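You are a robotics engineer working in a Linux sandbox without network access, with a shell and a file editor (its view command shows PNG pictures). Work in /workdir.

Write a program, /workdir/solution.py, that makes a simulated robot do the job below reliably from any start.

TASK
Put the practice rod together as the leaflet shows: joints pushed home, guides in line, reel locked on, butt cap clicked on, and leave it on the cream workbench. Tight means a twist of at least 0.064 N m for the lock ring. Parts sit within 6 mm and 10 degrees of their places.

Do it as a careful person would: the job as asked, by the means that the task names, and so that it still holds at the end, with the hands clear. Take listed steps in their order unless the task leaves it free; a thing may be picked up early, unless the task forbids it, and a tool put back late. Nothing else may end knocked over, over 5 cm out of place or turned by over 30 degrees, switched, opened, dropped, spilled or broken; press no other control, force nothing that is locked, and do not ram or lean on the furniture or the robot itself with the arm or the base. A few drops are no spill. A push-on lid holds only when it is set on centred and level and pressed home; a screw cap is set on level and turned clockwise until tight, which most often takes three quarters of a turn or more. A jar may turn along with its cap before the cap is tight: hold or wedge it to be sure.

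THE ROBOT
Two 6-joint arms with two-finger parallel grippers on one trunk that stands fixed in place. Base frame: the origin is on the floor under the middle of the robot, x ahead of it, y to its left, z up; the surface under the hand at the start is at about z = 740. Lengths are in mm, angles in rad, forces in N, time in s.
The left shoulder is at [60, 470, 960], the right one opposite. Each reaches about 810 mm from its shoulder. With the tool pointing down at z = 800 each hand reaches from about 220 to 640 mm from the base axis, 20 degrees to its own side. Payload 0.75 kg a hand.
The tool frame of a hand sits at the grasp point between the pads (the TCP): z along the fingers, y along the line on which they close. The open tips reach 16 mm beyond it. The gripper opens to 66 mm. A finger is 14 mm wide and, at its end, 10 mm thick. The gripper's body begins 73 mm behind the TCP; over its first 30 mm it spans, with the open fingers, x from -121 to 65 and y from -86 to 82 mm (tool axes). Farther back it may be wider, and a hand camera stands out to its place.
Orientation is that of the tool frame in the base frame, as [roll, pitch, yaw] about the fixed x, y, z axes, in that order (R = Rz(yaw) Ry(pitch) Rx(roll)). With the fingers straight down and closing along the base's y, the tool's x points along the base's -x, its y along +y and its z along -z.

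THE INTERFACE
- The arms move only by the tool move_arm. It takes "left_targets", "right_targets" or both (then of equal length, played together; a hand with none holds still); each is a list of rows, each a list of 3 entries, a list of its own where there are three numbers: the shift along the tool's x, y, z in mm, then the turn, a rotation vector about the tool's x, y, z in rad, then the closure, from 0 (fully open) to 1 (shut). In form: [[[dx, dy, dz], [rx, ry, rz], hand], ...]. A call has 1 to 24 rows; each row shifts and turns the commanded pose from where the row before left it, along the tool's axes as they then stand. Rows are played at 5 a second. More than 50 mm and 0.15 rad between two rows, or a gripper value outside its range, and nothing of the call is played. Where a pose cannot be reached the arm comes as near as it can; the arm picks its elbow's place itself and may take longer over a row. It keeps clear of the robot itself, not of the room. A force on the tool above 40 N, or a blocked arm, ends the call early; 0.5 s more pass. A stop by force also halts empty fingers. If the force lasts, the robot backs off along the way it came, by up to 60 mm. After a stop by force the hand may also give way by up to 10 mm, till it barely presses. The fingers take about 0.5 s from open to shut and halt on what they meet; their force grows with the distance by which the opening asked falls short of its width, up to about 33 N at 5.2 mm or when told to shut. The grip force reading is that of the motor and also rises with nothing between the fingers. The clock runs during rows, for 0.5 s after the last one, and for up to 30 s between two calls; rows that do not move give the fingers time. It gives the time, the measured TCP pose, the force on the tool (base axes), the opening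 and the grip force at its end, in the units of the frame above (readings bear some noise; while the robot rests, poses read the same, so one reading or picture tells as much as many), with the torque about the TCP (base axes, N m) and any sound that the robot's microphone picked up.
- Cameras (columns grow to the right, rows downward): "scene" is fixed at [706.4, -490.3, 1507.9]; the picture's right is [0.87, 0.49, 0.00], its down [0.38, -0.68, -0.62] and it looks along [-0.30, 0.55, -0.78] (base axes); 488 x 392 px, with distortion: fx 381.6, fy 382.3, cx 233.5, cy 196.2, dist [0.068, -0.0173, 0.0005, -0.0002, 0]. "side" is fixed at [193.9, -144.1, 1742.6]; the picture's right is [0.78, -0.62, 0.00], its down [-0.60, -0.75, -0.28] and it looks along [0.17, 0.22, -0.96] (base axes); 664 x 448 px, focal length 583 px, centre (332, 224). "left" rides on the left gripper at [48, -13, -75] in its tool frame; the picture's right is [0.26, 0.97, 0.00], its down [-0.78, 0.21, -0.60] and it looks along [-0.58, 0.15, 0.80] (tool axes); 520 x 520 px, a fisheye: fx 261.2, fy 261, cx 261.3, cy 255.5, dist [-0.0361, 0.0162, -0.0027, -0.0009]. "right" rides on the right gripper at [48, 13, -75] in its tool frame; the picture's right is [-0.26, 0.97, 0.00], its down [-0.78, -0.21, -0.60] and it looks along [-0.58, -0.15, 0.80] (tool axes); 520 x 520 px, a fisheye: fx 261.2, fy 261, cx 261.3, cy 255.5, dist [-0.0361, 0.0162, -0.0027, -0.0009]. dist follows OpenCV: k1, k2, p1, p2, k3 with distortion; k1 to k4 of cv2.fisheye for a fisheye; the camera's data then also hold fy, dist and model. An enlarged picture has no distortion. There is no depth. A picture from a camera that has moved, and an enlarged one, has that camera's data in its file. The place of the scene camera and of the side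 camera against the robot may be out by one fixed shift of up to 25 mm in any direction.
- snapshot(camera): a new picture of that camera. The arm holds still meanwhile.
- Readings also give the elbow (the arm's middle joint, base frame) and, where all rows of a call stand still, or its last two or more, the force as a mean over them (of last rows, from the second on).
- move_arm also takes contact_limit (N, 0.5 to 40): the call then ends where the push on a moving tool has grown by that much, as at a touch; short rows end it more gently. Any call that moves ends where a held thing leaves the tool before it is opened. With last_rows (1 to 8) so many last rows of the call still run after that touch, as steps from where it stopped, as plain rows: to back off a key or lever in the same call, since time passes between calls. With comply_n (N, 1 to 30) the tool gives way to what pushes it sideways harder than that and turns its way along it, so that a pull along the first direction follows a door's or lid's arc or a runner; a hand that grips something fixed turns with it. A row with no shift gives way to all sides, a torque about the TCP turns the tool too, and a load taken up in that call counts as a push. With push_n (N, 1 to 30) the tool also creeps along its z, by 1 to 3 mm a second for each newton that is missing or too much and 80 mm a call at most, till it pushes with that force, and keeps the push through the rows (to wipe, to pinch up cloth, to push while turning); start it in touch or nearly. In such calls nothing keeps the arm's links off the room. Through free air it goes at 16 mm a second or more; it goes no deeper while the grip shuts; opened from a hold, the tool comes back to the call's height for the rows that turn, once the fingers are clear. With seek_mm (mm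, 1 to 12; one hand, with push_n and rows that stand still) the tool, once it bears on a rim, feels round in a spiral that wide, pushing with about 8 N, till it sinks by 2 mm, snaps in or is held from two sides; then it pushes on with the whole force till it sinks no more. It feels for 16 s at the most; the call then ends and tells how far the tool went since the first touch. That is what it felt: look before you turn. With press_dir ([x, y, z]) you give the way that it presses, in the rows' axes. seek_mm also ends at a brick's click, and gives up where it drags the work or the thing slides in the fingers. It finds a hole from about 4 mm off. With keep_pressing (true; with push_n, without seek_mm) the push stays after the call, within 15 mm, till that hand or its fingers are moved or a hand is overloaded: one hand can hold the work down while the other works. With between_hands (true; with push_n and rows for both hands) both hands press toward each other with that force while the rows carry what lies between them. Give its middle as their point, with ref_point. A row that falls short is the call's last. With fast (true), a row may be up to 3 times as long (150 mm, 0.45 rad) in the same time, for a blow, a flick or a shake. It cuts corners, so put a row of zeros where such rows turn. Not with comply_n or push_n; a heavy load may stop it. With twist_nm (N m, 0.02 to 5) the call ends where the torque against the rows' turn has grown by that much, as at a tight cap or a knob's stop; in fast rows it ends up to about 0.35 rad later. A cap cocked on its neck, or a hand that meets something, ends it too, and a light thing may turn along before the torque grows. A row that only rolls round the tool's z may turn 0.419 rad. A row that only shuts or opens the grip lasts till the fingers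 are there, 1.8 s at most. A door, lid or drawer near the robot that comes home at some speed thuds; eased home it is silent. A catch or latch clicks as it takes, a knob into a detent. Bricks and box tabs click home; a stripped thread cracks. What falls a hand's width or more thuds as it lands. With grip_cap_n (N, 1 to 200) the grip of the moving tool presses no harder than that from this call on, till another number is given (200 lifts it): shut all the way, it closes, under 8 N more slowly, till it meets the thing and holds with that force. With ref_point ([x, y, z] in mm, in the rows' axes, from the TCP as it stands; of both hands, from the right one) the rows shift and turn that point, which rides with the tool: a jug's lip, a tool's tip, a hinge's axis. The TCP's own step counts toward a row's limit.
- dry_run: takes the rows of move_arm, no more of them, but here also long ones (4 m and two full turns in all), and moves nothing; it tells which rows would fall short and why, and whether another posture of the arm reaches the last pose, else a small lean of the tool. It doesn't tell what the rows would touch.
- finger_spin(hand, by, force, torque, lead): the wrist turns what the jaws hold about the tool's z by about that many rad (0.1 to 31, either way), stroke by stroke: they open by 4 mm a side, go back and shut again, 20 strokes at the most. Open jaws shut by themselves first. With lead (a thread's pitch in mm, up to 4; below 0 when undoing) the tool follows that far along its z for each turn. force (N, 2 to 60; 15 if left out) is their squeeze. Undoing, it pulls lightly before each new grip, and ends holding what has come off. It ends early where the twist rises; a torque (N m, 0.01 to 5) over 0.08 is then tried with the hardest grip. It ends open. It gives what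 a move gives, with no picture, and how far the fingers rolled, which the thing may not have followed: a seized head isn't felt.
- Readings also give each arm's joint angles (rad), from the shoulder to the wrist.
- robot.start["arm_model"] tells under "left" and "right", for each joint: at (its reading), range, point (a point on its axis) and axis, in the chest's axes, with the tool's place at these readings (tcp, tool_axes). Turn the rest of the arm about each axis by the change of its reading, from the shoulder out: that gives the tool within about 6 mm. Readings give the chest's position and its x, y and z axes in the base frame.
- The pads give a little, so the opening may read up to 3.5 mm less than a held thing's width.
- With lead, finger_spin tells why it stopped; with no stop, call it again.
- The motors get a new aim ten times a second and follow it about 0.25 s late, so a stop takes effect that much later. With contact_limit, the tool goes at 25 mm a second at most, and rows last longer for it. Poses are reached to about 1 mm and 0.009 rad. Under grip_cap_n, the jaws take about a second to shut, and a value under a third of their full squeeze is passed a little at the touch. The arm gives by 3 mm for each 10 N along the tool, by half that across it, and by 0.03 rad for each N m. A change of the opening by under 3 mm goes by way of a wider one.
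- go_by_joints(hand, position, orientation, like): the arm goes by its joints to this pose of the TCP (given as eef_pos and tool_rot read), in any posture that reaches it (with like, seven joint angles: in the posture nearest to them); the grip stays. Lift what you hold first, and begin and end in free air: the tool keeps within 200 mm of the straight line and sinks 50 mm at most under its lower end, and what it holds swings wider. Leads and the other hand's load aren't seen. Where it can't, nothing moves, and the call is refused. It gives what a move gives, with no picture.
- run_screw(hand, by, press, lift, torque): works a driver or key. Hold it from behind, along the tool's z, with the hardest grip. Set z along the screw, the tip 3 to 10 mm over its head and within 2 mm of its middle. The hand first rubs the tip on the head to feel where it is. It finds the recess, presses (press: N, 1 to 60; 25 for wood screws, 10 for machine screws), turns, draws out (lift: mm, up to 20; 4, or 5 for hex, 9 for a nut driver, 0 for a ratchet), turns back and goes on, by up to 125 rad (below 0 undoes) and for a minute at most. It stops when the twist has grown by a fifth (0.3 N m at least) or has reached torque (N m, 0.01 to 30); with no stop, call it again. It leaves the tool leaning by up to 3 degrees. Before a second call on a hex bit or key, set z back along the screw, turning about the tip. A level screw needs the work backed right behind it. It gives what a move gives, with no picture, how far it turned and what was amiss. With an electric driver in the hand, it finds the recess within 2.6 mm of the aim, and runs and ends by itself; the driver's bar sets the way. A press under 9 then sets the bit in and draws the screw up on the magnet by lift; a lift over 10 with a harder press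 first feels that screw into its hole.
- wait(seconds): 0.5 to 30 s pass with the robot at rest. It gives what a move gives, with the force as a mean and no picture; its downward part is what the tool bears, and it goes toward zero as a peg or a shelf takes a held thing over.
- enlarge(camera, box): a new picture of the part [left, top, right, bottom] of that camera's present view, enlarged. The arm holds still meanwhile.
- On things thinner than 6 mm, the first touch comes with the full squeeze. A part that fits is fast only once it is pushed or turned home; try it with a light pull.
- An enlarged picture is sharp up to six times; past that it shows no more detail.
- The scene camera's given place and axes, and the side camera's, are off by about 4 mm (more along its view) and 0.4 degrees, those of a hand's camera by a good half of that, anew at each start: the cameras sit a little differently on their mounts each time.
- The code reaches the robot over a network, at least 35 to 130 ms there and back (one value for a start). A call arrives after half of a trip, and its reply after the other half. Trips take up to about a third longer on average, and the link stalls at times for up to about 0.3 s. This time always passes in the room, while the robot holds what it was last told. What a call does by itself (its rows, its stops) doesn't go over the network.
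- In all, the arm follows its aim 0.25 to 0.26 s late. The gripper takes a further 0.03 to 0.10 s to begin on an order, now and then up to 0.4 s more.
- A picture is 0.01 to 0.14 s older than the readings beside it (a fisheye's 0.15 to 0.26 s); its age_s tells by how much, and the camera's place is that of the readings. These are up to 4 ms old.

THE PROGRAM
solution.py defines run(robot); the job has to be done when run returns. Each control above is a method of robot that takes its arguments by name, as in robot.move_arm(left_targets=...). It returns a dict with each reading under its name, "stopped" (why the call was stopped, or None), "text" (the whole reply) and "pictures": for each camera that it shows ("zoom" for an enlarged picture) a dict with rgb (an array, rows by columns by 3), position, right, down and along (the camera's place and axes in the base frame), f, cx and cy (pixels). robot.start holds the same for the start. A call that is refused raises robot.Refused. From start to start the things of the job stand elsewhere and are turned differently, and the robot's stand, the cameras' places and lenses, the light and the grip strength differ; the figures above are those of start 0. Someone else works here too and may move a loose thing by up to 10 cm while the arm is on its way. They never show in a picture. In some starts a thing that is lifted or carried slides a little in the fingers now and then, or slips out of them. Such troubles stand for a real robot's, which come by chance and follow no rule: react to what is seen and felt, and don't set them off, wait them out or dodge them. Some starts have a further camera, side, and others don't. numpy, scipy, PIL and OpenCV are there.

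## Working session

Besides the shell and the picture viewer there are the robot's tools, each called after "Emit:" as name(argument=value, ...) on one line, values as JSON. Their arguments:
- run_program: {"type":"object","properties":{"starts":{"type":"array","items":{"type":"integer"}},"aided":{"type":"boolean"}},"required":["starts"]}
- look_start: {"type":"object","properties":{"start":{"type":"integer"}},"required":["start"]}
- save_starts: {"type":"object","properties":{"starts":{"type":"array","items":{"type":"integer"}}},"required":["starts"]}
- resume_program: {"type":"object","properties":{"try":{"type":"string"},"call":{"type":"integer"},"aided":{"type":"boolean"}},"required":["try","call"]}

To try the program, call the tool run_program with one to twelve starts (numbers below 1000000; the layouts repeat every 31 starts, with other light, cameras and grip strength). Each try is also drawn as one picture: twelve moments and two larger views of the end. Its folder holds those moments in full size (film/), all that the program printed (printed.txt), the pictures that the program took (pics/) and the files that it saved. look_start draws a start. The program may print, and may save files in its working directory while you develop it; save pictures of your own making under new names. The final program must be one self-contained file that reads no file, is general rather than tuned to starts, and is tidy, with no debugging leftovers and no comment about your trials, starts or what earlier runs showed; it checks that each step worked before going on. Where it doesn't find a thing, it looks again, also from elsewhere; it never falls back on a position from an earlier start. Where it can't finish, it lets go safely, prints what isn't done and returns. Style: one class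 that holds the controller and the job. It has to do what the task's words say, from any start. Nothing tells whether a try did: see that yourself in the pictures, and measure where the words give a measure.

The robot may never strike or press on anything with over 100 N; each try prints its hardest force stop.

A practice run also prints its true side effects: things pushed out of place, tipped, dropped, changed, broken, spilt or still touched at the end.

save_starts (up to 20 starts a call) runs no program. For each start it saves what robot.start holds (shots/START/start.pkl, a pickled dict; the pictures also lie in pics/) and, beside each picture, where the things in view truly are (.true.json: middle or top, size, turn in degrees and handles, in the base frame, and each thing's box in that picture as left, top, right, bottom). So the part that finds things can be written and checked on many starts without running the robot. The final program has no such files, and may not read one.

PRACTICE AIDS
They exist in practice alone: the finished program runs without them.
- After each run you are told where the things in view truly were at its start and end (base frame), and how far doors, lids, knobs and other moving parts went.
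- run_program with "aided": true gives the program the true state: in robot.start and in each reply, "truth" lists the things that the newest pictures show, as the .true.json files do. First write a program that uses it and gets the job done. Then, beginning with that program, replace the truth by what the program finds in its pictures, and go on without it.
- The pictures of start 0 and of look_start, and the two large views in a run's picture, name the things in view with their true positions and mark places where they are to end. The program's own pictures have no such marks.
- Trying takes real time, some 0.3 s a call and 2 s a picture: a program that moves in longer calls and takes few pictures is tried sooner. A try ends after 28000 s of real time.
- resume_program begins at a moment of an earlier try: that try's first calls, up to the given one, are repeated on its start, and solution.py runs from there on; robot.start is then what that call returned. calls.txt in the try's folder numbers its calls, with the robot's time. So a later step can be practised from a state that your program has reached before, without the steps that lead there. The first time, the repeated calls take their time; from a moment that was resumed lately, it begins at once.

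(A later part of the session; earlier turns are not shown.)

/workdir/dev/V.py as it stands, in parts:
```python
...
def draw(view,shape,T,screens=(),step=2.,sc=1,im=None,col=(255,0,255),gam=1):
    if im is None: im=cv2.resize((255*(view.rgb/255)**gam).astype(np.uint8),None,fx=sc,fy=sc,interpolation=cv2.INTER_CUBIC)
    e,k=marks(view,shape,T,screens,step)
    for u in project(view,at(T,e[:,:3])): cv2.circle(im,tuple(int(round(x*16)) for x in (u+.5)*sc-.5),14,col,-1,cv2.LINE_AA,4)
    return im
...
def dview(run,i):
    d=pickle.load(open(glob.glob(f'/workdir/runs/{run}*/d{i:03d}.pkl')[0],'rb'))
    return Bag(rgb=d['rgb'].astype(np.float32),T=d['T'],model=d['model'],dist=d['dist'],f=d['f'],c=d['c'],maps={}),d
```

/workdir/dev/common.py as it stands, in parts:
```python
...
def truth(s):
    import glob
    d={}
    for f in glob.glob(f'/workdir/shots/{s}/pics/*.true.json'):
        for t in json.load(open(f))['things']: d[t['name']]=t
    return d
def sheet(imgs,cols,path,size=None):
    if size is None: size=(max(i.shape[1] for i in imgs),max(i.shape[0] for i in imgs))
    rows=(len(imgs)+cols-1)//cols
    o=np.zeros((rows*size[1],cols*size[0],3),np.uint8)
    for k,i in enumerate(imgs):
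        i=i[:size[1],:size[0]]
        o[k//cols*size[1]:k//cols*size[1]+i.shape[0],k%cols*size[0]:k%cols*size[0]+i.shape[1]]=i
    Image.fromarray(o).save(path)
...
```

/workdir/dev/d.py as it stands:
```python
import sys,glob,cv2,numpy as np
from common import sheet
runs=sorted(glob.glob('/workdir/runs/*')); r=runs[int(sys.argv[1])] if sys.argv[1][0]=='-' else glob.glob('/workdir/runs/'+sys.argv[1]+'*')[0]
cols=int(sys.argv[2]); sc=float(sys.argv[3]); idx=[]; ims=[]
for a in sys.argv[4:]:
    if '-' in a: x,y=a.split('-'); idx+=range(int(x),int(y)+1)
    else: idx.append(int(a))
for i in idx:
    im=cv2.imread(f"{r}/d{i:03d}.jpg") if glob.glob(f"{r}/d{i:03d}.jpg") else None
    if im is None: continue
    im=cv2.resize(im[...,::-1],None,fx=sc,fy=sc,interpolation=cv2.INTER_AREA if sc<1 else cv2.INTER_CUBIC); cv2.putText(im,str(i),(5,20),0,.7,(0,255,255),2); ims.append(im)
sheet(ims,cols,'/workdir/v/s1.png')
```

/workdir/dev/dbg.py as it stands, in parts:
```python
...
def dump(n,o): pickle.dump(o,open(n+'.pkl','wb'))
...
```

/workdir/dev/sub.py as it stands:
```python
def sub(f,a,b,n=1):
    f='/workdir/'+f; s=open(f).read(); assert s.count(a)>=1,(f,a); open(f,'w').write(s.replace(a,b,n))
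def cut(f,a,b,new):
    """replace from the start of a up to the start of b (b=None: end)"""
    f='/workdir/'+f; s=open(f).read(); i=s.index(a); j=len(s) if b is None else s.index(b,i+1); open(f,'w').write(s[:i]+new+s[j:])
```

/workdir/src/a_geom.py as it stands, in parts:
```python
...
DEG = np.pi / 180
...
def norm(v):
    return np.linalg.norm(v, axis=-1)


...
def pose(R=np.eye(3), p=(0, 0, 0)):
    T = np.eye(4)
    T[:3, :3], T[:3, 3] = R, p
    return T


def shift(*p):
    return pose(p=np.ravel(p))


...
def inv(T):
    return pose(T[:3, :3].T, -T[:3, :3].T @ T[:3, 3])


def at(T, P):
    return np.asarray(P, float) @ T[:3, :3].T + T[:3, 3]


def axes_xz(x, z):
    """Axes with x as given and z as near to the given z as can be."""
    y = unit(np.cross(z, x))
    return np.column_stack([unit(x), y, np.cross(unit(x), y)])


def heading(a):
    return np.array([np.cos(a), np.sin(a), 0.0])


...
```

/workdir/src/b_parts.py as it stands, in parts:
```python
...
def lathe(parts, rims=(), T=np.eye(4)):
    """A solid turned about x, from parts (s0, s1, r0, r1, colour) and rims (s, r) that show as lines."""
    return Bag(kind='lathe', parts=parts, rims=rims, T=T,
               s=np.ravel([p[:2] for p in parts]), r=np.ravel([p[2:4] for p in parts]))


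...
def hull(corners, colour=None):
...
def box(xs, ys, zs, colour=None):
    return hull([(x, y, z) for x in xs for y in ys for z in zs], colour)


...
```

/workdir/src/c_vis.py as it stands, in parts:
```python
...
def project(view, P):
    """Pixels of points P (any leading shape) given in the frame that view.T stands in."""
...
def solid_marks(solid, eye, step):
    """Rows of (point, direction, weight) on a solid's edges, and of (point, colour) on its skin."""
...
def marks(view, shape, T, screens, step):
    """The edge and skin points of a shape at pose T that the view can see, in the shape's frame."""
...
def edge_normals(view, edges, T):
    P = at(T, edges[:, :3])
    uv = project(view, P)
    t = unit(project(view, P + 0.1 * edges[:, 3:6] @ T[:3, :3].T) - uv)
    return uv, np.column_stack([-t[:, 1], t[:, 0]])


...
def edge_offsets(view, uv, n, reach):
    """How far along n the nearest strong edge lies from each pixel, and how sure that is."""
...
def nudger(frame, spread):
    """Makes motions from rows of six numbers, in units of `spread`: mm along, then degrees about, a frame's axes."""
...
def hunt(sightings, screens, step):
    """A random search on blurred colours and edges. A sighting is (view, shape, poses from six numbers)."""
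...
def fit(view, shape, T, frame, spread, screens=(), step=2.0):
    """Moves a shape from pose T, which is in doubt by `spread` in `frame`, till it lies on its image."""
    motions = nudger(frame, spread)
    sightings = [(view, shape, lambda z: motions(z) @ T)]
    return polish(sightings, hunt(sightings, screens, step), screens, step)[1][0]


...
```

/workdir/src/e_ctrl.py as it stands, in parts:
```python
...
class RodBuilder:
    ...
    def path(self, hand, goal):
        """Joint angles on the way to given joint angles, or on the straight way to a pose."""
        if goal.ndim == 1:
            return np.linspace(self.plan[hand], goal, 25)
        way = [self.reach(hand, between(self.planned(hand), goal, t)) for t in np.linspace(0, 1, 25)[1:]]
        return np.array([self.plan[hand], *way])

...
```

```bash
cd /workdir && cat dev/t15.py dev/t16.py dev/common.py dev/fake.py; ls runs; python3 dev/d.py 021_start4 3 0.9 13-17
```

```text
from V import *
from common import ticks
t=truth(4)
for n in t:
    if 'butt' in n or 'reel' in n or 'white' in n: print(n,{k:v for k,v in t[n].items() if k not in('name','box')})
def buttT(t):
    a=np.radians(t['yaw']); x=heading(a)
    if x[1]>0: x=-x
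    z=np.cross(Z,-x)
    return pose(axes_xz(x,z),np.array([*t['centre'][:2],766])-138.5*x-0.5*z)
def rect(v,T,s0,s1,half,sc,plane=None):
    e=at(inv(T),v.T[:3,3]); w=unit(e*[0,1,1]); u=np.cross(w,X) if plane is None else plane[0]; o=0 if plane is None else plane[1]
    S,U=np.meshgrid(np.arange(s0,s1,1/sc),np.arange(half,-half,-1/sc))
    im=cv2.remap(v.rgb,project(v,at(T,S[...,None]*X+U[...,None]*u+o)).astype(np.float32),None,cv2.INTER_CUBIC).clip(0,255)
    return ticks((255*(im/255)**.7).astype(np.uint8),(s0,s1),(-half,half),sc,5)
if __name__=='__main__':
  T0=buttT(t['cork-gripped butt section']); ims=[]
  for i,s0,s1 in ((10,-4,62),(6,165,215),(7,232,282),(9,232,282),(4,165,215)):
    v,d=dview('022',i); F=T0@shift((s0+s1)/2,0,0)
    f=fit(v,SHAPES['butt'],T0,F,(4,1.5,3,.01,.5,.5),step=1); print(i,f.edges,gap(F,f.T@inv(T0)@F)*[1,1,1,57,57,57],'eye',at(inv(f.T),v.T[:3,3]))
    ims.append(rect(v,f.T,s0,s1,15,11.5 if i==10 else 15))
  sheet(ims,2,'/workdir/v/s1.png')
from t15 import *
import re
ims=[]
L=[int(re.search(r'\[(\d+)\]',l)[1]) for l in open('/workdir/runs/021_start7/log.txt') if 'see right butt' in l]
for i in L[:1]:
    v,d=dview('021_start7',i); scr=[(d['tools'][h],fingers(d['width'][h])) for h in HANDS]
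    f=fit(v,SHAPES['butt'],d['fitT'],d['fitT']@shift(100,0,0),(3,3,3,1,1,1),scr); print(i,f.edges,f.T[:3,3],d['fitT'][:3,3])
for s in (3,6):
    am,tr,LL=pickle.load(open(f'/workdir/runs/010_start{s}/log.pkl','rb')); tag,h,q,w,ps=LL[-1]
    T0=buttT(truth(s)['cork-gripped butt section']); vs=[make_view(p) for p in ps]
    T=fit(vs[0],SHAPES['butt'],T0,T0@shift(140,0,0),(10,10,10,1,2,2)).T
    mo=nudger(T@shift(140,0,0),(2,2,2,1,1,1))
    z,r=polish([(v,SHAPES['butt'],lambda z:mo(z)@T) for v in vs],np.zeros(6),(),1.,(1.5,1.2,1,.8,.6,.5,.4,.4)); T=r[0].T
    print([x.edges for x in r],at(inv(T),vs[0].T[:3,3]))
    for s0,s1 in ((-4,140),(138,282)):
        v=max(vs[1:],key=lambda v:in_view(v,project(v,at(T,np.outer(np.linspace(s0,s1),X)))).sum())
        im=rect(v,T,s0,s1,16,10.8); la=SHAPES['butt'][0]
        for sg in (-1,1):
            for ss in np.arange(max(s0,0),min(s1,277),2.): cv2.circle(im,(int((ss-s0)*10.8*16),int((16+sg*np.interp(ss,la.s,la.r))*10.8*16)),16,(0,0,255),-1,cv2.LINE_AA,4)
        ims.append(im)
sheet(ims,1,'/workdir/v/s1.png')
import pickle, json, numpy as np, cv2
from PIL import Image
def load(s): return pickle.load(open(f'/workdir/shots/{s}/start.pkl','rb'))
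def truth(s):
    import glob
    d={}
    for f in glob.glob(f'/workdir/shots/{s}/pics/*.true.json'):
        for t in json.load(open(f))['things']: d[t['name']]=t
    return d
def sheet(imgs,cols,path,size=None):
    if size is None: size=(max(i.shape[1] for i in imgs),max(i.shape[0] for i in imgs))
    rows=(len(imgs)+cols-1)//cols
    o=np.zeros((rows*size[1],cols*size[0],3),np.uint8)
    for k,i in enumerate(imgs):
        i=i[:size[1],:size[0]]
        o[k//cols*size[1]:k//cols*size[1]+i.shape[0],k%cols*size[0]:k%cols*size[0]+i.shape[1]]=i
    Image.fromarray(o).save(path)
import glob
from lib0 import *
def pic(run,i):
    f=glob.glob(f'/workdir/runs/{run}*/pics/{i:03d}_*.png')[0]
    p=json.load(open(f[:-4]+'.json')); p['rgb']=np.array(Image.open(f).convert('RGB')); return p
def ortho(ps,c,u,v,ur,vr,s):
    U,V=np.meshgrid(np.arange(ur[0],ur[1],1/s),np.arange(vr[1],vr[0],-1/s))
    P=c+U[...,None]*u+V[...,None]*v; out=np.zeros(U.shape+(3,),np.uint8); best=np.zeros(U.shape)
    for p in ps:
        q=proj(p,P.reshape(-1,3)).reshape(U.shape+(2,)).astype(np.float32); H,W=p['rgb'].shape[:2]
        m=np.minimum(np.minimum(q[...,0],W-q[...,0]),np.minimum(q[...,1],H-q[...,1]))
        im=cv2.remap(p['rgb'],q[...,0],q[...,1],cv2.INTER_CUBIC); k=m>best; out[k]=im[k]; best[k]=m[k]
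    return out
def ticks(im,ur,vr,s,d=10):
    im=im.copy()
    for a in range(int(np.ceil(ur[0]/d))*d,int(ur[1]),d):
        x=int(round((a-ur[0])*s)); cv2.line(im,(x,0),(x,8),(255,0,255),1); cv2.putText(im,str(a),(x-10,20),0,.4,(255,0,255),1)
    for a in range(int(np.ceil(vr[0]/d))*d,int(vr[1]),d):
        y=int(round((vr[1]-a)*s)); cv2.line(im,(0,y),(8,y),(255,0,255),1); cv2.putText(im,str(a),(10,y+4),0,.4,(255,0,255),1)
    return im
CAM={'left':pose(rv([-0.5441,-0.4184,1.2642]),[47.6,-12.7,-74.0]),'right':pose(rv([-0.4489,-0.582,1.7593]),[47.8,12.3,-76.6])}
def rays(p,uv):
    uv=np.atleast_2d(uv).astype(float); x=(uv-[p['cx'],p['cy']])/[p['f'],p.get('fy',p['f'])]
    if p.get('model')=='fisheye':
        d=np.linalg.norm(x,axis=1); t=d.copy(); k=p['dist']
        for i in range(8): t=d/(1+k[0]*t**2+k[1]*t**4+k[2]*t**6+k[3]*t**8)
        return np.column_stack([x/d[:,None]*np.sin(t)[:,None],np.cos(t)])
    return np.column_stack([x,np.ones(len(x))])
"""kinematic dry run of solution.py: python3 fake.py START.. (vision stubbed)"""
import sys,os,time,pickle,json,glob
os.environ['OMP_NUM_THREADS']='1'
src=open('/workdir/solution.py').read(); exec(src)
from common import load,truth
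os.makedirs('/tmp/fk',exist_ok=True); os.chdir('/tmp/fk')
class Fake:
    Refused=KeyError
    def __init__(s,n):
        s.start=dict(load(n)); s.start['truth']=[dict(v,name=k) for k,v in truth(n).items()]; s.q={}; s.w={h:66. for h in HANDS}; s.t=0; s.calls=0
        for h in HANDS: s.q[h]=np.array(s.start[h+'_joint angles'])[[0,1,3,4,5,6]]*s.sg(h)
    def sg(s,h): return np.array([-SIDE[h],1,1,-SIDE[h],1,-SIDE[h]])
    def out(s):
        r=dict(stopped=None,text='',clock=s.t); s.calls+=1
        for h in HANDS: r.update({h+'_joint angles':np.insert(s.q[h]*s.sg(h),2,0),h+'_width':s.w[h],h+'_grasp_force':32,h+'_force':[0,0,0],h+'_moment':[0,0,0]})
        return r
    def move_arm(s,**k):
        for h in HANDS:
            rows=k.get(h+'_targets',[])
            T=forward(h,s.q[h])
            for d,r,c in rows:
                assert norm(np.array(d))<=50 and norm(np.array(r))<=.15,(d,r)
                T=T@pose(rot(r),d); s.w[h]=max(4,66*(1-c))
            if rows:
                q=posture(h,T,-.04,np.sign(s.q[h][4])); assert q is not None,(h,T); s.q[h]=q; n=len(rows)
        s.t+=n*.2+.6; return s.out()
    def go_by_joints(s,hand,like,**k): s.q[hand]=np.delete(like,2)*s.sg(hand); s.t+=2; return s.out()
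    def wait(s,**k): return s.out()
    def enlarge(s,camera,box): return dict(text='',pictures={'zoom':s.start['pictures'][camera]})
    def finger_spin(s,hand,**k): s.w[hand]=36; return s.out()
    def snapshot(s,camera): s.calls+=1; return dict(text='',pictures=s.start['pictures'],truth=s.start['truth'])
def stub():
    R=RodBuilder
    R.find_mount=lambda s,h:True
    def fo(s,shape,T,views=6):
        for h in HANDS:
            for q in s.sight_poses(h,T[:3,3],views): s.travel(h,q)
            s.travel(h,PARK[h])
        return T
    R.find_offsets=fo
    R.see=lambda s,hand,name,T,*a,**k:T
    R.relate=lambda *a,**k:None
    globals()['find_dot']=lambda *a:np.zeros(2)
    _i=R.__init__
    def init(s,r): _i(s,r); s.lag={h:np.zeros((2,6)) for h in HANDS}
    R.__init__=init
stub()
if os.path.exists('/workdir/dev/fakestub.py'): exec(open('/workdir/dev/fakestub.py').read())
for n in map(int,sys.argv[1:]):
    if os.path.exists('log.txt'): os.remove('log.txt')
    f=Fake(n); t=time.time()
    try: run(f); r='ok'
    except Setback as e: r=repr(e)
    L=open('log.txt').read().split('\n')
    print(n,r,'sim %.0f calls %d cpu %.0f'%(f.t,f.calls,time.time()-t),'stages',[l.split()[2] for l in L if ' stage ' in l],'yield',sum('making way' in l for l in L),flush=True)
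003_start0
004_start2
005_start0
006_start0
007_start0
007_start4
008_start0
009_start0
010_start10
010_start14
010_start17
010_start20
010_start3
010_start6
011_start0
011_start5
012_start0
012_start5
013_start0
013_start5
014_start0
015_start5
016_start5
017_start5
018_start5
019_start5
020_start0
020_start1
020_start3
020_start5
021_start0
021_start1
021_start4
021_start5
021_start7
022_start4
```

View /workdir/v/s1.png

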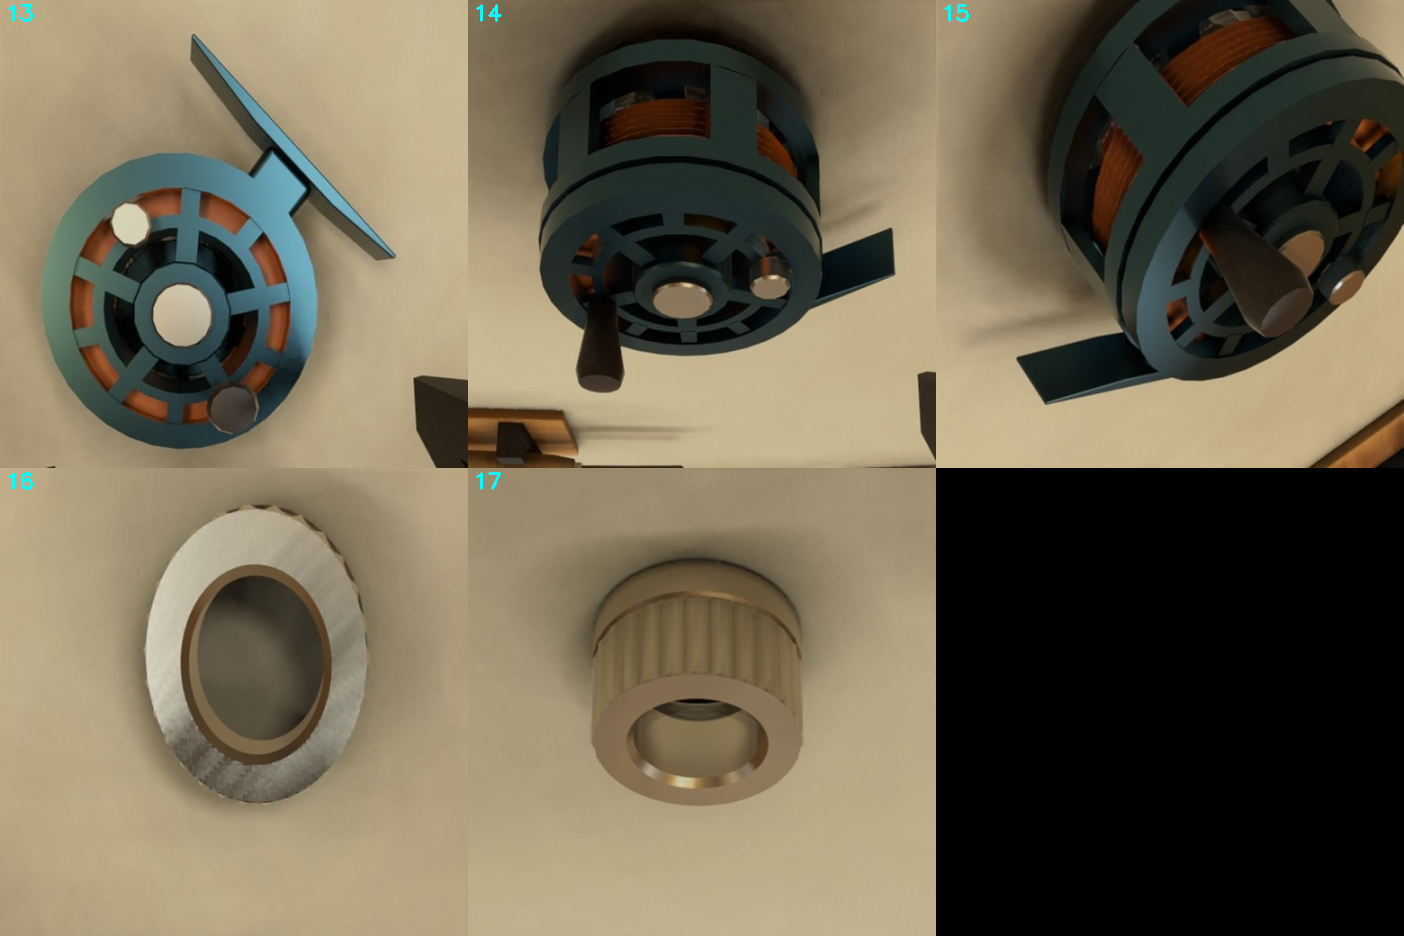

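```bash
cd /workdir && python3 dev/d.py 022_start4 3 0.9 1-9; python3 - <<'E'
import sys; sys.path.insert(0,'dev')
from common import truth
t=truth(4)
for n,v in t.items(): print(n,{k:x for k,x in v.items() if k not in('name','box')})
E
```

```text
cream workbench {'top': [525.0, 30.0, 740.0], 'size': [1420.0, 680.0], 'yaw': -90.0}
red-banded rod section {'centre': [401.0, 310.0, 764.0], 'size': [8.0, 12.0, 204.0], 'yaw': -95.0, 'tilt': 89, 'foot_top_z': [759.0, 769.0]}
yellow-banded rod section {'centre': [340.0, 316.0, 764.0], 'size': [8.0, 15.0, 200.0], 'yaw': 80.0, 'tilt': 89, 'foot_top_z': [759.0, 770.0]}
green-banded rod section {'centre': [467.0, 298.0, 765.0], 'size': [10.0, 17.0, 200.0], 'yaw': -98.0, 'tilt': 89, 'foot_top_z': [759.0, 771.0]}
blue-banded rod section {'centre': [370.0, 312.0, 758.0], 'size': [13.0, 23.0, 200.0], 'yaw': -8.0, 'tilt': 89, 'foot_top_z': [746.0, 771.0]}
white-banded rod section {'centre': [445.0, 301.0, 766.0], 'size': [15.0, 25.0, 200.0], 'yaw': 83.0, 'tilt': 89, 'foot_top_z': [757.0, 775.0]}
cork-gripped butt section {'centre': [551.0, -153.0, 766.0], 'size': [25.0, 25.0, 277.0], 'yaw': -94.0, 'tilt': 89, 'foot_top_z': [750.0, 782.0]}
small fly reel {'centre': [382.0, -2.0, 758.0], 'size': [24.0, 74.0, 63.0], 'yaw': -177.0, 'tilt': 90, 'foot_top_z': [746.0, 770.0]}
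lock ring {'centre': [411.0, -102.0, 748.0], 'size': [28.0, 28.0, 16.0], 'yaw': -175.0, 'tilt': 0, 'foot_top_z': [740.0, 756.0]}
butt cap {'centre': [335.0, -197.0, 750.0], 'size': [26.0, 26.0, 20.0], 'yaw': 73.0, 'tilt': 0, 'foot_top_z': [740.0, 760.0]}
blue small fly reel spool {'centre': [378.0, -7.0, 775.0], 'handles': [[384.0, -25.0, 788.0]], 'moves': 'turns', 'axis': [0.0, 0.0, 1.0], 'pivot': [377.0, -6.0, 764.0], 'now': 0.0, 'shut_open': [0.0, 360.0]}
blue small fly reel drag knob {'centre': [377.0, -6.0, 743.0], 'handles': [[377.0, -6.0, 743.0]], 'moves': 'turns', 'axis': [0.0, 0.0, -1.0], 'pivot': [377.0, -6.0, 743.0], 'now': 0.0, 'shut_open': [0.0, 300.0]}
section rest {'centre': [404.0, 307.0, 754.0], 'size': [210.0, 184.0, 28.0], 'yaw': -98.0, 'tilt': 0, 'foot_top_z': [740.0, 768.0]}
grip rest {'centre': [552.0, -143.0, 752.0], 'size': [140.0, 52.0, 24.0], 'yaw': -94.0, 'tilt': 0, 'foot_top_z': [740.0, 764.0]}
```

View /workdir/v/s1.png

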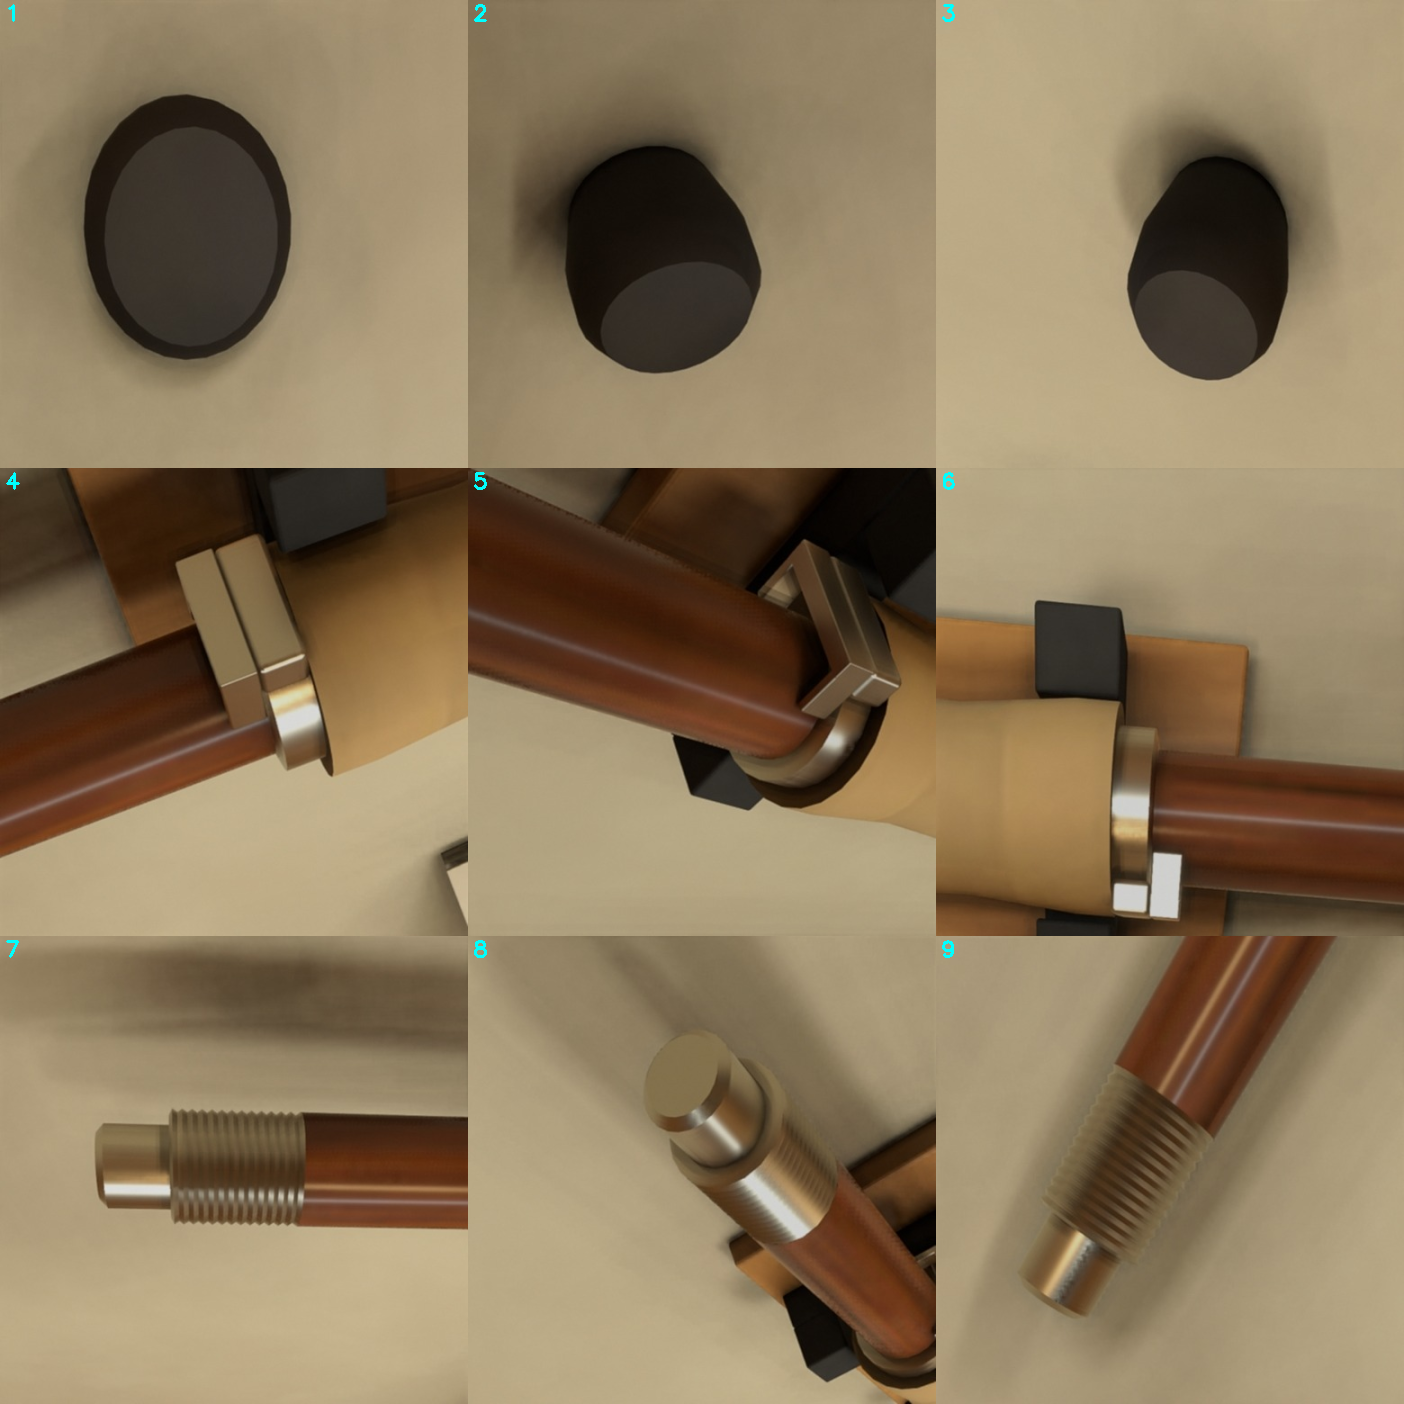

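```bash
cd /workdir/dev && cat > t17.py <<'E'
from V import *
from scipy.optimize import minimize
AX=pose(axes_xz(Y,Z))
def reelm(p):
    D,R,y0,y1,Rs,ys0,ys1,L,wf,t0,t1,l1,sw,sh=p
    foot=hull([(k*x,j*wf,z) for k in(-1,1) for j in(-1,1) for x,z in((L,0),(L,t0),(l1,t1))],'teal')
    return [lathe([(y0,y1,R,R,None),(ys0,ys1,Rs,Rs,'teal')],[(y0,R),(y1,R),(ys1,Rs)],shift(0,0,D)@AX),foot,box((-sw,sw),(-sh,sh),(t1,D-R+0.5),'teal')]
p0=np.array([43,30.5,-12,12,30,12.5,15,31.5,6,1,3,6,5,5.])
vs=[dview('021_start4',i)[0] for i in (13,14,15)]
def lying(c,a,D): 
    z=heading(a); return pose(np.column_stack([np.cross(Z,z),Z,z]),np.array([*c,758])-D*z)
if __name__=='__main__':
  best=None
  for a in range(0,360,20):
    T=lying((377,-6),a*DEG,43); F=pose(p=(377,-6,758)); f=fit(vs[0],reelm(p0),T,F,(3,3,3,1,1,10))
    if best is None or f.edges>best.edges: best=f
  print(best.edges,best.T); ims=[];Ts=[]
  for v in vs:
    f=fit(v,reelm(p0),best.T,F,(2,2,2,1,1,2),step=1); print(f.edges); Ts.append(f.T); ims.append(draw(v,reelm(p0),f.T,step=1.5,sc=1,gam=.55))
  pickle.dump(Ts,open('/tmp/reelT.pkl','wb'))
  sheet(ims,3,'/workdir/v/s1.png')
E
python3 t17.py
```

```text
0.8564028534919654 [[  0.64   0.05  -0.77 400.06]
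 [ -0.77   0.02  -0.64  20.36]
 [ -0.01   1.     0.05 759.79]
 [  0.     0.     0.     1.  ]]
0.8768314887880039
0.6175840945269123
0.5599675072938181
```

View /workdir/v/s1.png

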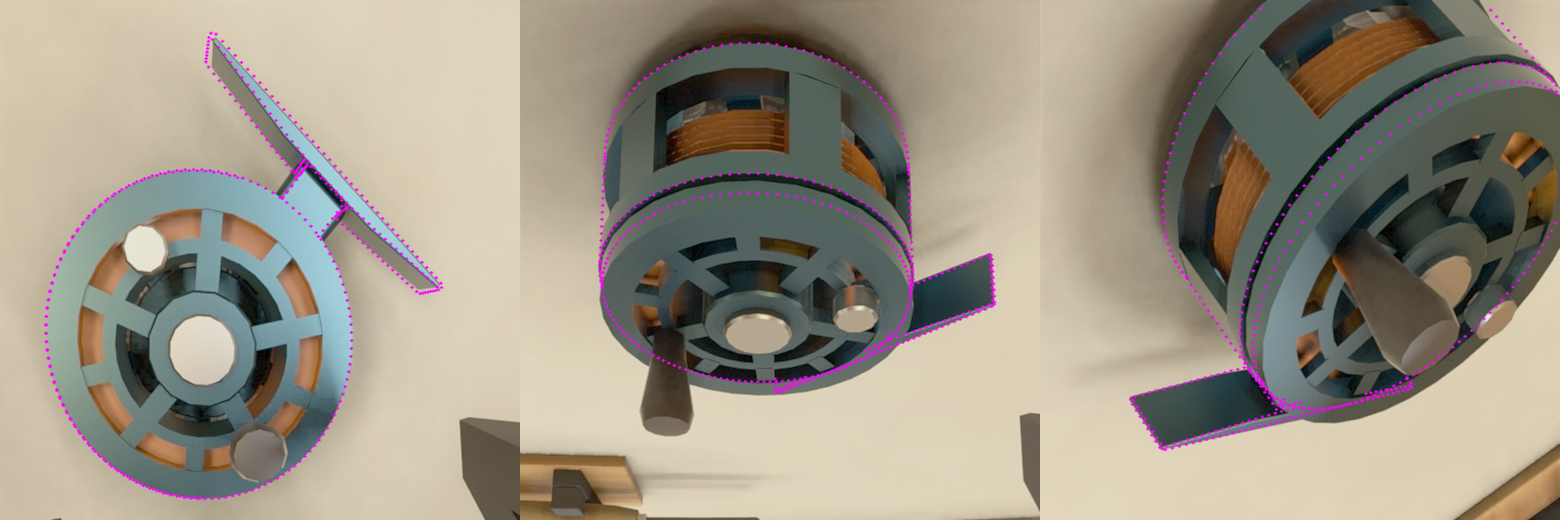

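```bash
cd /workdir/dev && cat > t18.py <<'E'
from V import *
AX=pose(axes_xz(Y,Z))
def bundle(make,p,free,vs,T,F,spread=(1,1,1,.3,.3,.3),common=(3,3,3,2,2,2),rounds=8):
    """Gauss-Newton on params, a common pose and small per-view corrections"""
    p=np.array(p,float); p0=p.copy(); n=len(free); z=np.zeros(n+6+6*len(vs)); com=nudger(F,common); per=nudger(F,spread)
    def geo(z,i):
        q=p0.copy(); q[free]+=2*z[:n]; return make(q),per(z[None,n+6+6*i:n+12+6*i])[0]@com(z[None,n:n+6])[0]@T
    for slack in np.geomspace(1.2,.25,rounds):
        H=np.eye(len(z)); g=-z.copy(); sc=[]
        for i,v in enumerate(vs):
            sh,M=geo(z,i); e,_=marks(v,sh,M,(),.7); uv,nn=edge_normals(v,e,M); scale=v.f[0]/norm(M[:3,3]-v.T[:3,3]); reach=slack*scale
            d,sure=edge_offsets(v,uv,nn,reach); J=np.zeros((len(e),len(z)))
            for k in list(range(n+6))+list(range(n+6+6*i,n+12+6*i)):
                zz=z.copy(); zz[k]+=.004; s2,M2=geo(zz,i)
                eye=at(inv(M2),v.T[:3,3]); P=np.vstack([P for so in s2 for P,D,w in solid_marks(so,eye,.7)[0]])
                j=cdist(e[:,:3],P).argmin(1); J[:,k]=((project(v,at(M2,P[j]))-uv)*nn).sum(1)/.004
            w=e[:,6]*sure/(1+(d/(.5*reach))**2)/(0.25*scale)**2; H+=J.T@(J*w[:,None]); g+=J.T@(w*d); sc.append((e[:,6]*sure*(abs(d)<1.2*reach)).sum()/e[:,6].sum())
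        z+=np.linalg.solve(H,g)
    q=p0.copy(); q[free]+=2*z[:n]; print('p',q,'edges',np.array(sc)); print('views',z[n+6:].reshape(-1,6)*spread)
    return q,[geo(z,i)[1] for i in range(len(vs))]
def reelm(p):
    D,R,y0,y1,Rs,ys0,ys1,L,wf,t0,t1,l1,sw,sh,Ri,yh,rh=p
    foot=hull([(k*x,j*wf,z) for k in(-1,1) for j in(-1,1) for x,z in((L,0),(L,t0),(l1,t1))],'teal')
    return [lathe([(y0,y1,R,R,None),(y1,ys0,R-3,R-3,None),(ys0,ys1,Rs,Rs,'teal')],[(y0,R),(y1,R),(ys0,Rs),(ys1,Rs),(ys1+.05,Ri),(yh,rh)],shift(0,0,D)@AX),foot,box((-sw,sw),(-sh,sh),(t1,D-R+0.5),'teal')]
if __name__=='__main__':
  p0=np.array([43,30.5,-12,12,30.5,13,17,31.5,6,.8,3,7,6,5,23,21,6.])
  vs=[dview('021_start4',i)[0] for i in (13,14,15)]; z=heading(-140*DEG); T=pose(np.column_stack([np.cross(Z,z),Z,z]),np.array([377,-6,758])-42*z); F=pose(p=(377,-6,758))
  T=fit(vs[0],reelm(p0),T,F,(3,3,1,.2,.2,3)).T
  p,Ts=bundle(reelm,p0,[0,1,4,5,6,7,8,9,10,11,12,13,14,15,16],vs,T,F,rounds=10); print(Ts[0])
  sheet([draw(v,reelm(p),M,step=1.5,gam=.55) for v,M in zip(vs,Ts)],3,'/workdir/v/s1.png')
E
python3 t18.py
```

```text
p [ 42.49  30.41 -12.    12.    30.17  11.77  17.64  30.64   6.25   0.78   2.59   7.55   6.42   7.19  23.47  20.97   6.19] edges [0.84 0.64 0.47]
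views [[ 0.26 -0.24  0.17  0.71  0.33 -0.52]
 [-0.09  0.21  0.48  0.66  0.08  0.64]
 [-0.32  0.02 -0.61 -1.37 -0.45 -0.1 ]]
[[  0.64   0.    -0.77 400.18]
 [ -0.77  -0.    -0.64  20.21]
 [ -0.     1.    -0.   758.52]
 [  0.     0.     0.     1.  ]]
```

View /workdir/v/s1.png

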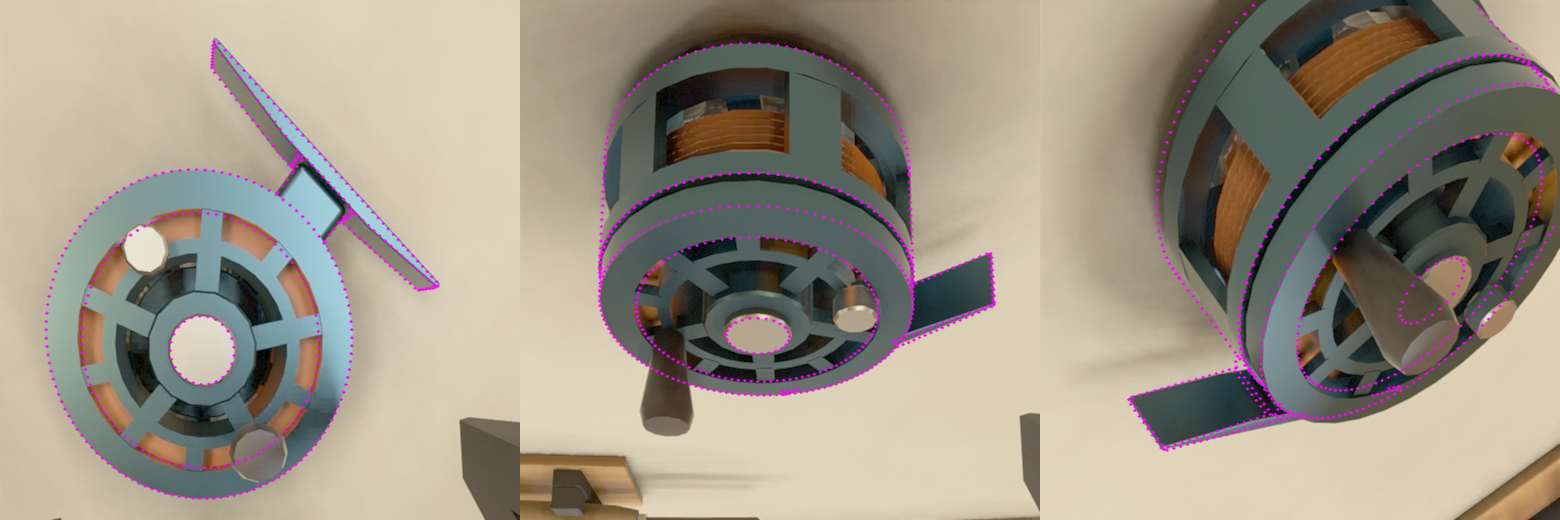

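```bash
cd /workdir/dev && python3 - <<'E'
from sub import *
sub('dev/t18.py',"    for slack in np.geomspace(1.2,.25,rounds):","""    for i,v in enumerate(vs):
        z[n+6+6*i:n+12+6*i]=hunt([(v,make(p),lambda u:per(u*2)@T)],(),1.)*2
    for slack in np.geomspace(s0,.25,rounds):""")
sub('dev/t18.py',"rounds=8):","rounds=8,s0=.8):")
sub('dev/t18.py',"[43,30.5,-12,12,30.5,13,17,31.5,6,.8,3,7,6,5,23,21,6.]","[42.5,30.5,-12,12,30.3,13.3,17.6,31,6.2,.8,2.6,7.5,6.4,7,23.4,22,6.]")
E
cat >> t18.py <<'E'
  ims=[draw(v,reelm(p),M,step=1.5,gam=.55) for v,M in zip(vs,Ts)]
  UP=axes_xz(Z,X)
  def ringm(p):
    r0,s1,r1,r2,L=p
    return [lathe([(0,s1,r0,r0,None),(s1+.5,L,r1,r1,None)],[(0,r0),(s1,r0),(L,r1-.2),(L+.05,r2)])]
  vs=[dview('021_start4',i)[0] for i in (16,17)]; T=pose(UP,(411,-102,740))
  p,Ts=bundle(ringm,[13.8,5,13.9,9.5,16],[0,1,2,3,4],vs,T,T@shift(8,0,0),spread=(.7,.7,.7,.01,.2,.2),common=(.1,2,2,.01,.01,.01)); ims+=[draw(v,ringm(p),M,step=1.,gam=.8) for v,M in zip(vs,Ts)]
  def capm(p):
    r0,s1,r1,s2,r2,L,r3=p
    return [lathe([(0,s1,r0,r1,'black'),(s1,s2,r1,r2,'black'),(s2,L,r2,r3,'black')],[(0,r0),(s1,r1),(L,r3)])]
  vs=[dview('022_start4',i)[0] for i in (1,2,3)]; T=pose(UP,(335,-197,740))
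  p,Ts=bundle(capm,[11,13,13,16.5,12.3,20,10.5],[0,1,2,4,5,6],vs,T,T@shift(8,0,0),spread=(.7,.7,.7,.01,.2,.2),common=(.1,2,2,.01,.01,.01)); ims+=[draw(v,capm(p),M,step=1.,gam=.5) for v,M in zip(vs,Ts)]
  sheet(ims,3,'/workdir/v/s1.png')
E
python3 t18.py
```

```text
p [ 42.99  30.48 -12.    12.    30.28  13.23  18.32  30.91   6.21   1.09   3.33   7.15   6.61   8.96  23.52  21.32   6.25] edges [0.85 0.67 0.34]
views [[ 0.86 -1.51 -0.02  0.2  -0.06  0.07]
 [ 1.18 -1.22  0.4  -0.03  0.35  0.65]
 [-2.08  2.97 -0.5  -0.16 -0.33 -0.71]]
[[  0.64  -0.    -0.77 400.6 ]
 [ -0.77  -0.01  -0.64  20.63]
 [ -0.     1.    -0.01 757.7 ]
 [  0.     0.     0.     1.  ]]
p [13.94  4.71 13.67  8.85 16.13] edges [0.18 0.52]
views [[ 0.62 -0.41  0.17 -0.    0.11  0.03]
 [-1.68  0.45 -0.73  0.   -0.3   0.09]]
p [10.89  8.9  13.35 16.5  13.32 19.84 10.88] edges [0.23 0.83 0.83]
views [[-2.16  0.52  2.36  0.    0.08  0.08]
 [ 0.95 -0.09 -1.08 -0.    0.1   0.14]
 [ 0.58 -0.37 -2.06 -0.   -0.24  0.27]]
```

View /workdir/v/s1.png

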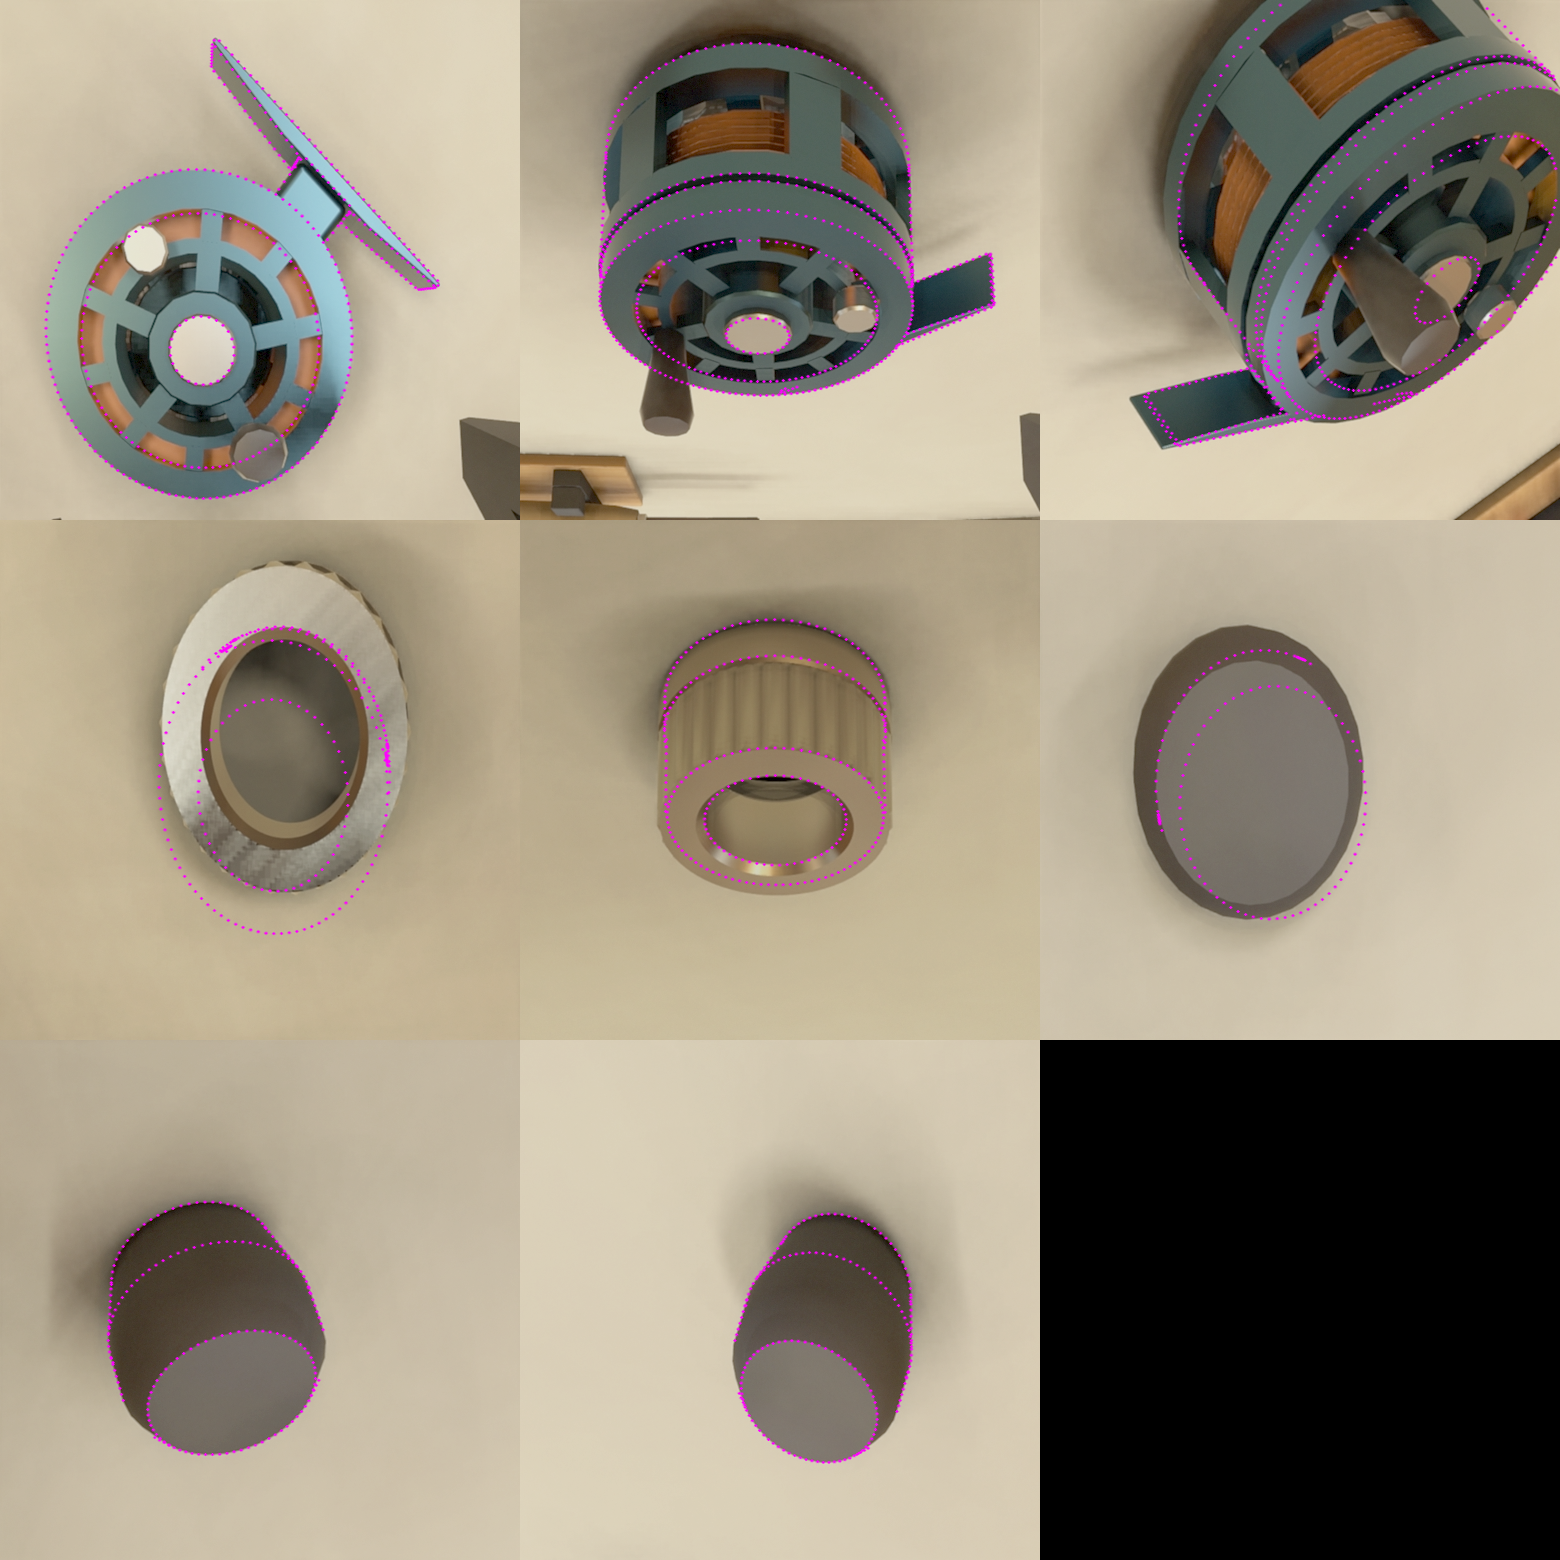

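```bash
cd /workdir/dev && python3 - <<'E'
from sub import *
sub('dev/t18.py',"spread=(.7,.7,.7,.01,.2,.2)","spread=(1,2.5,2.5,.01,.2,.2)",2)
sub('dev/t18.py',"spread=(1,1,1,.3,.3,.3)","spread=(2.5,2.5,1,.4,.4,.6)")
sub('dev/t18.py',"[13.8,5,13.9,9.5,16]","[13.9,4.7,14,9.8,16]")
sub('dev/t18.py',"[(0,r0),(s1,r1),(L,r3)]","[(0,r0),(s2,r2),(L,r3)]")
sub('dev/t18.py',"[11,13,13,16.5,12.3,20,10.5],[0,1,2,4,5,6]","[11,9,13,14.5,13,20,10.8],[0,1,2,3,4,5,6]")
sub('dev/t18.py',"sheet(ims,3,","ims=[cv2.resize(i,None,fx=.75,fy=.75,interpolation=cv2.INTER_AREA) for i in ims]; sheet(ims,4,")
E
python3 t18.py
```

```text
p [ 42.87  30.71 -12.    12.    30.33  13.03  18.06  30.81   6.15   1.1    3.52   6.58   6.16   9.86  24.34  21.12   6.24] edges [0.92 0.79 0.76]
views [[ 0.3  -0.26 -0.42  0.33 -0.58 -0.3 ]
 [ 0.82  0.08 -0.14 -0.15 -0.04  0.79]
 [-1.25  0.6   0.54 -0.17  0.51 -0.46]]
[[  0.64  -0.01  -0.77 400.56]
 [ -0.77  -0.01  -0.64  20.56]
 [ -0.01   1.    -0.01 758.11]
 [  0.     0.     0.     1.  ]]
p [14.27  4.62 14.31  9.68 16.13] edges [0.95 0.84]
views [[-1.27  0.03 -4.38 -0.    0.22 -0.01]
 [ 1.08  0.51 -3.05  0.   -0.16  0.2 ]]
p [10.84  8.78 13.26 15.73 13.27 19.68 10.83] edges [0.26 0.81 0.81]
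views [[-3.09  2.58 -0.68  0.    0.03 -0.01]
 [ 1.72 -1.15 -2.99 -0.    0.07  0.17]
 [ 1.38 -0.01 -3.96 -0.   -0.26  0.24]]
```

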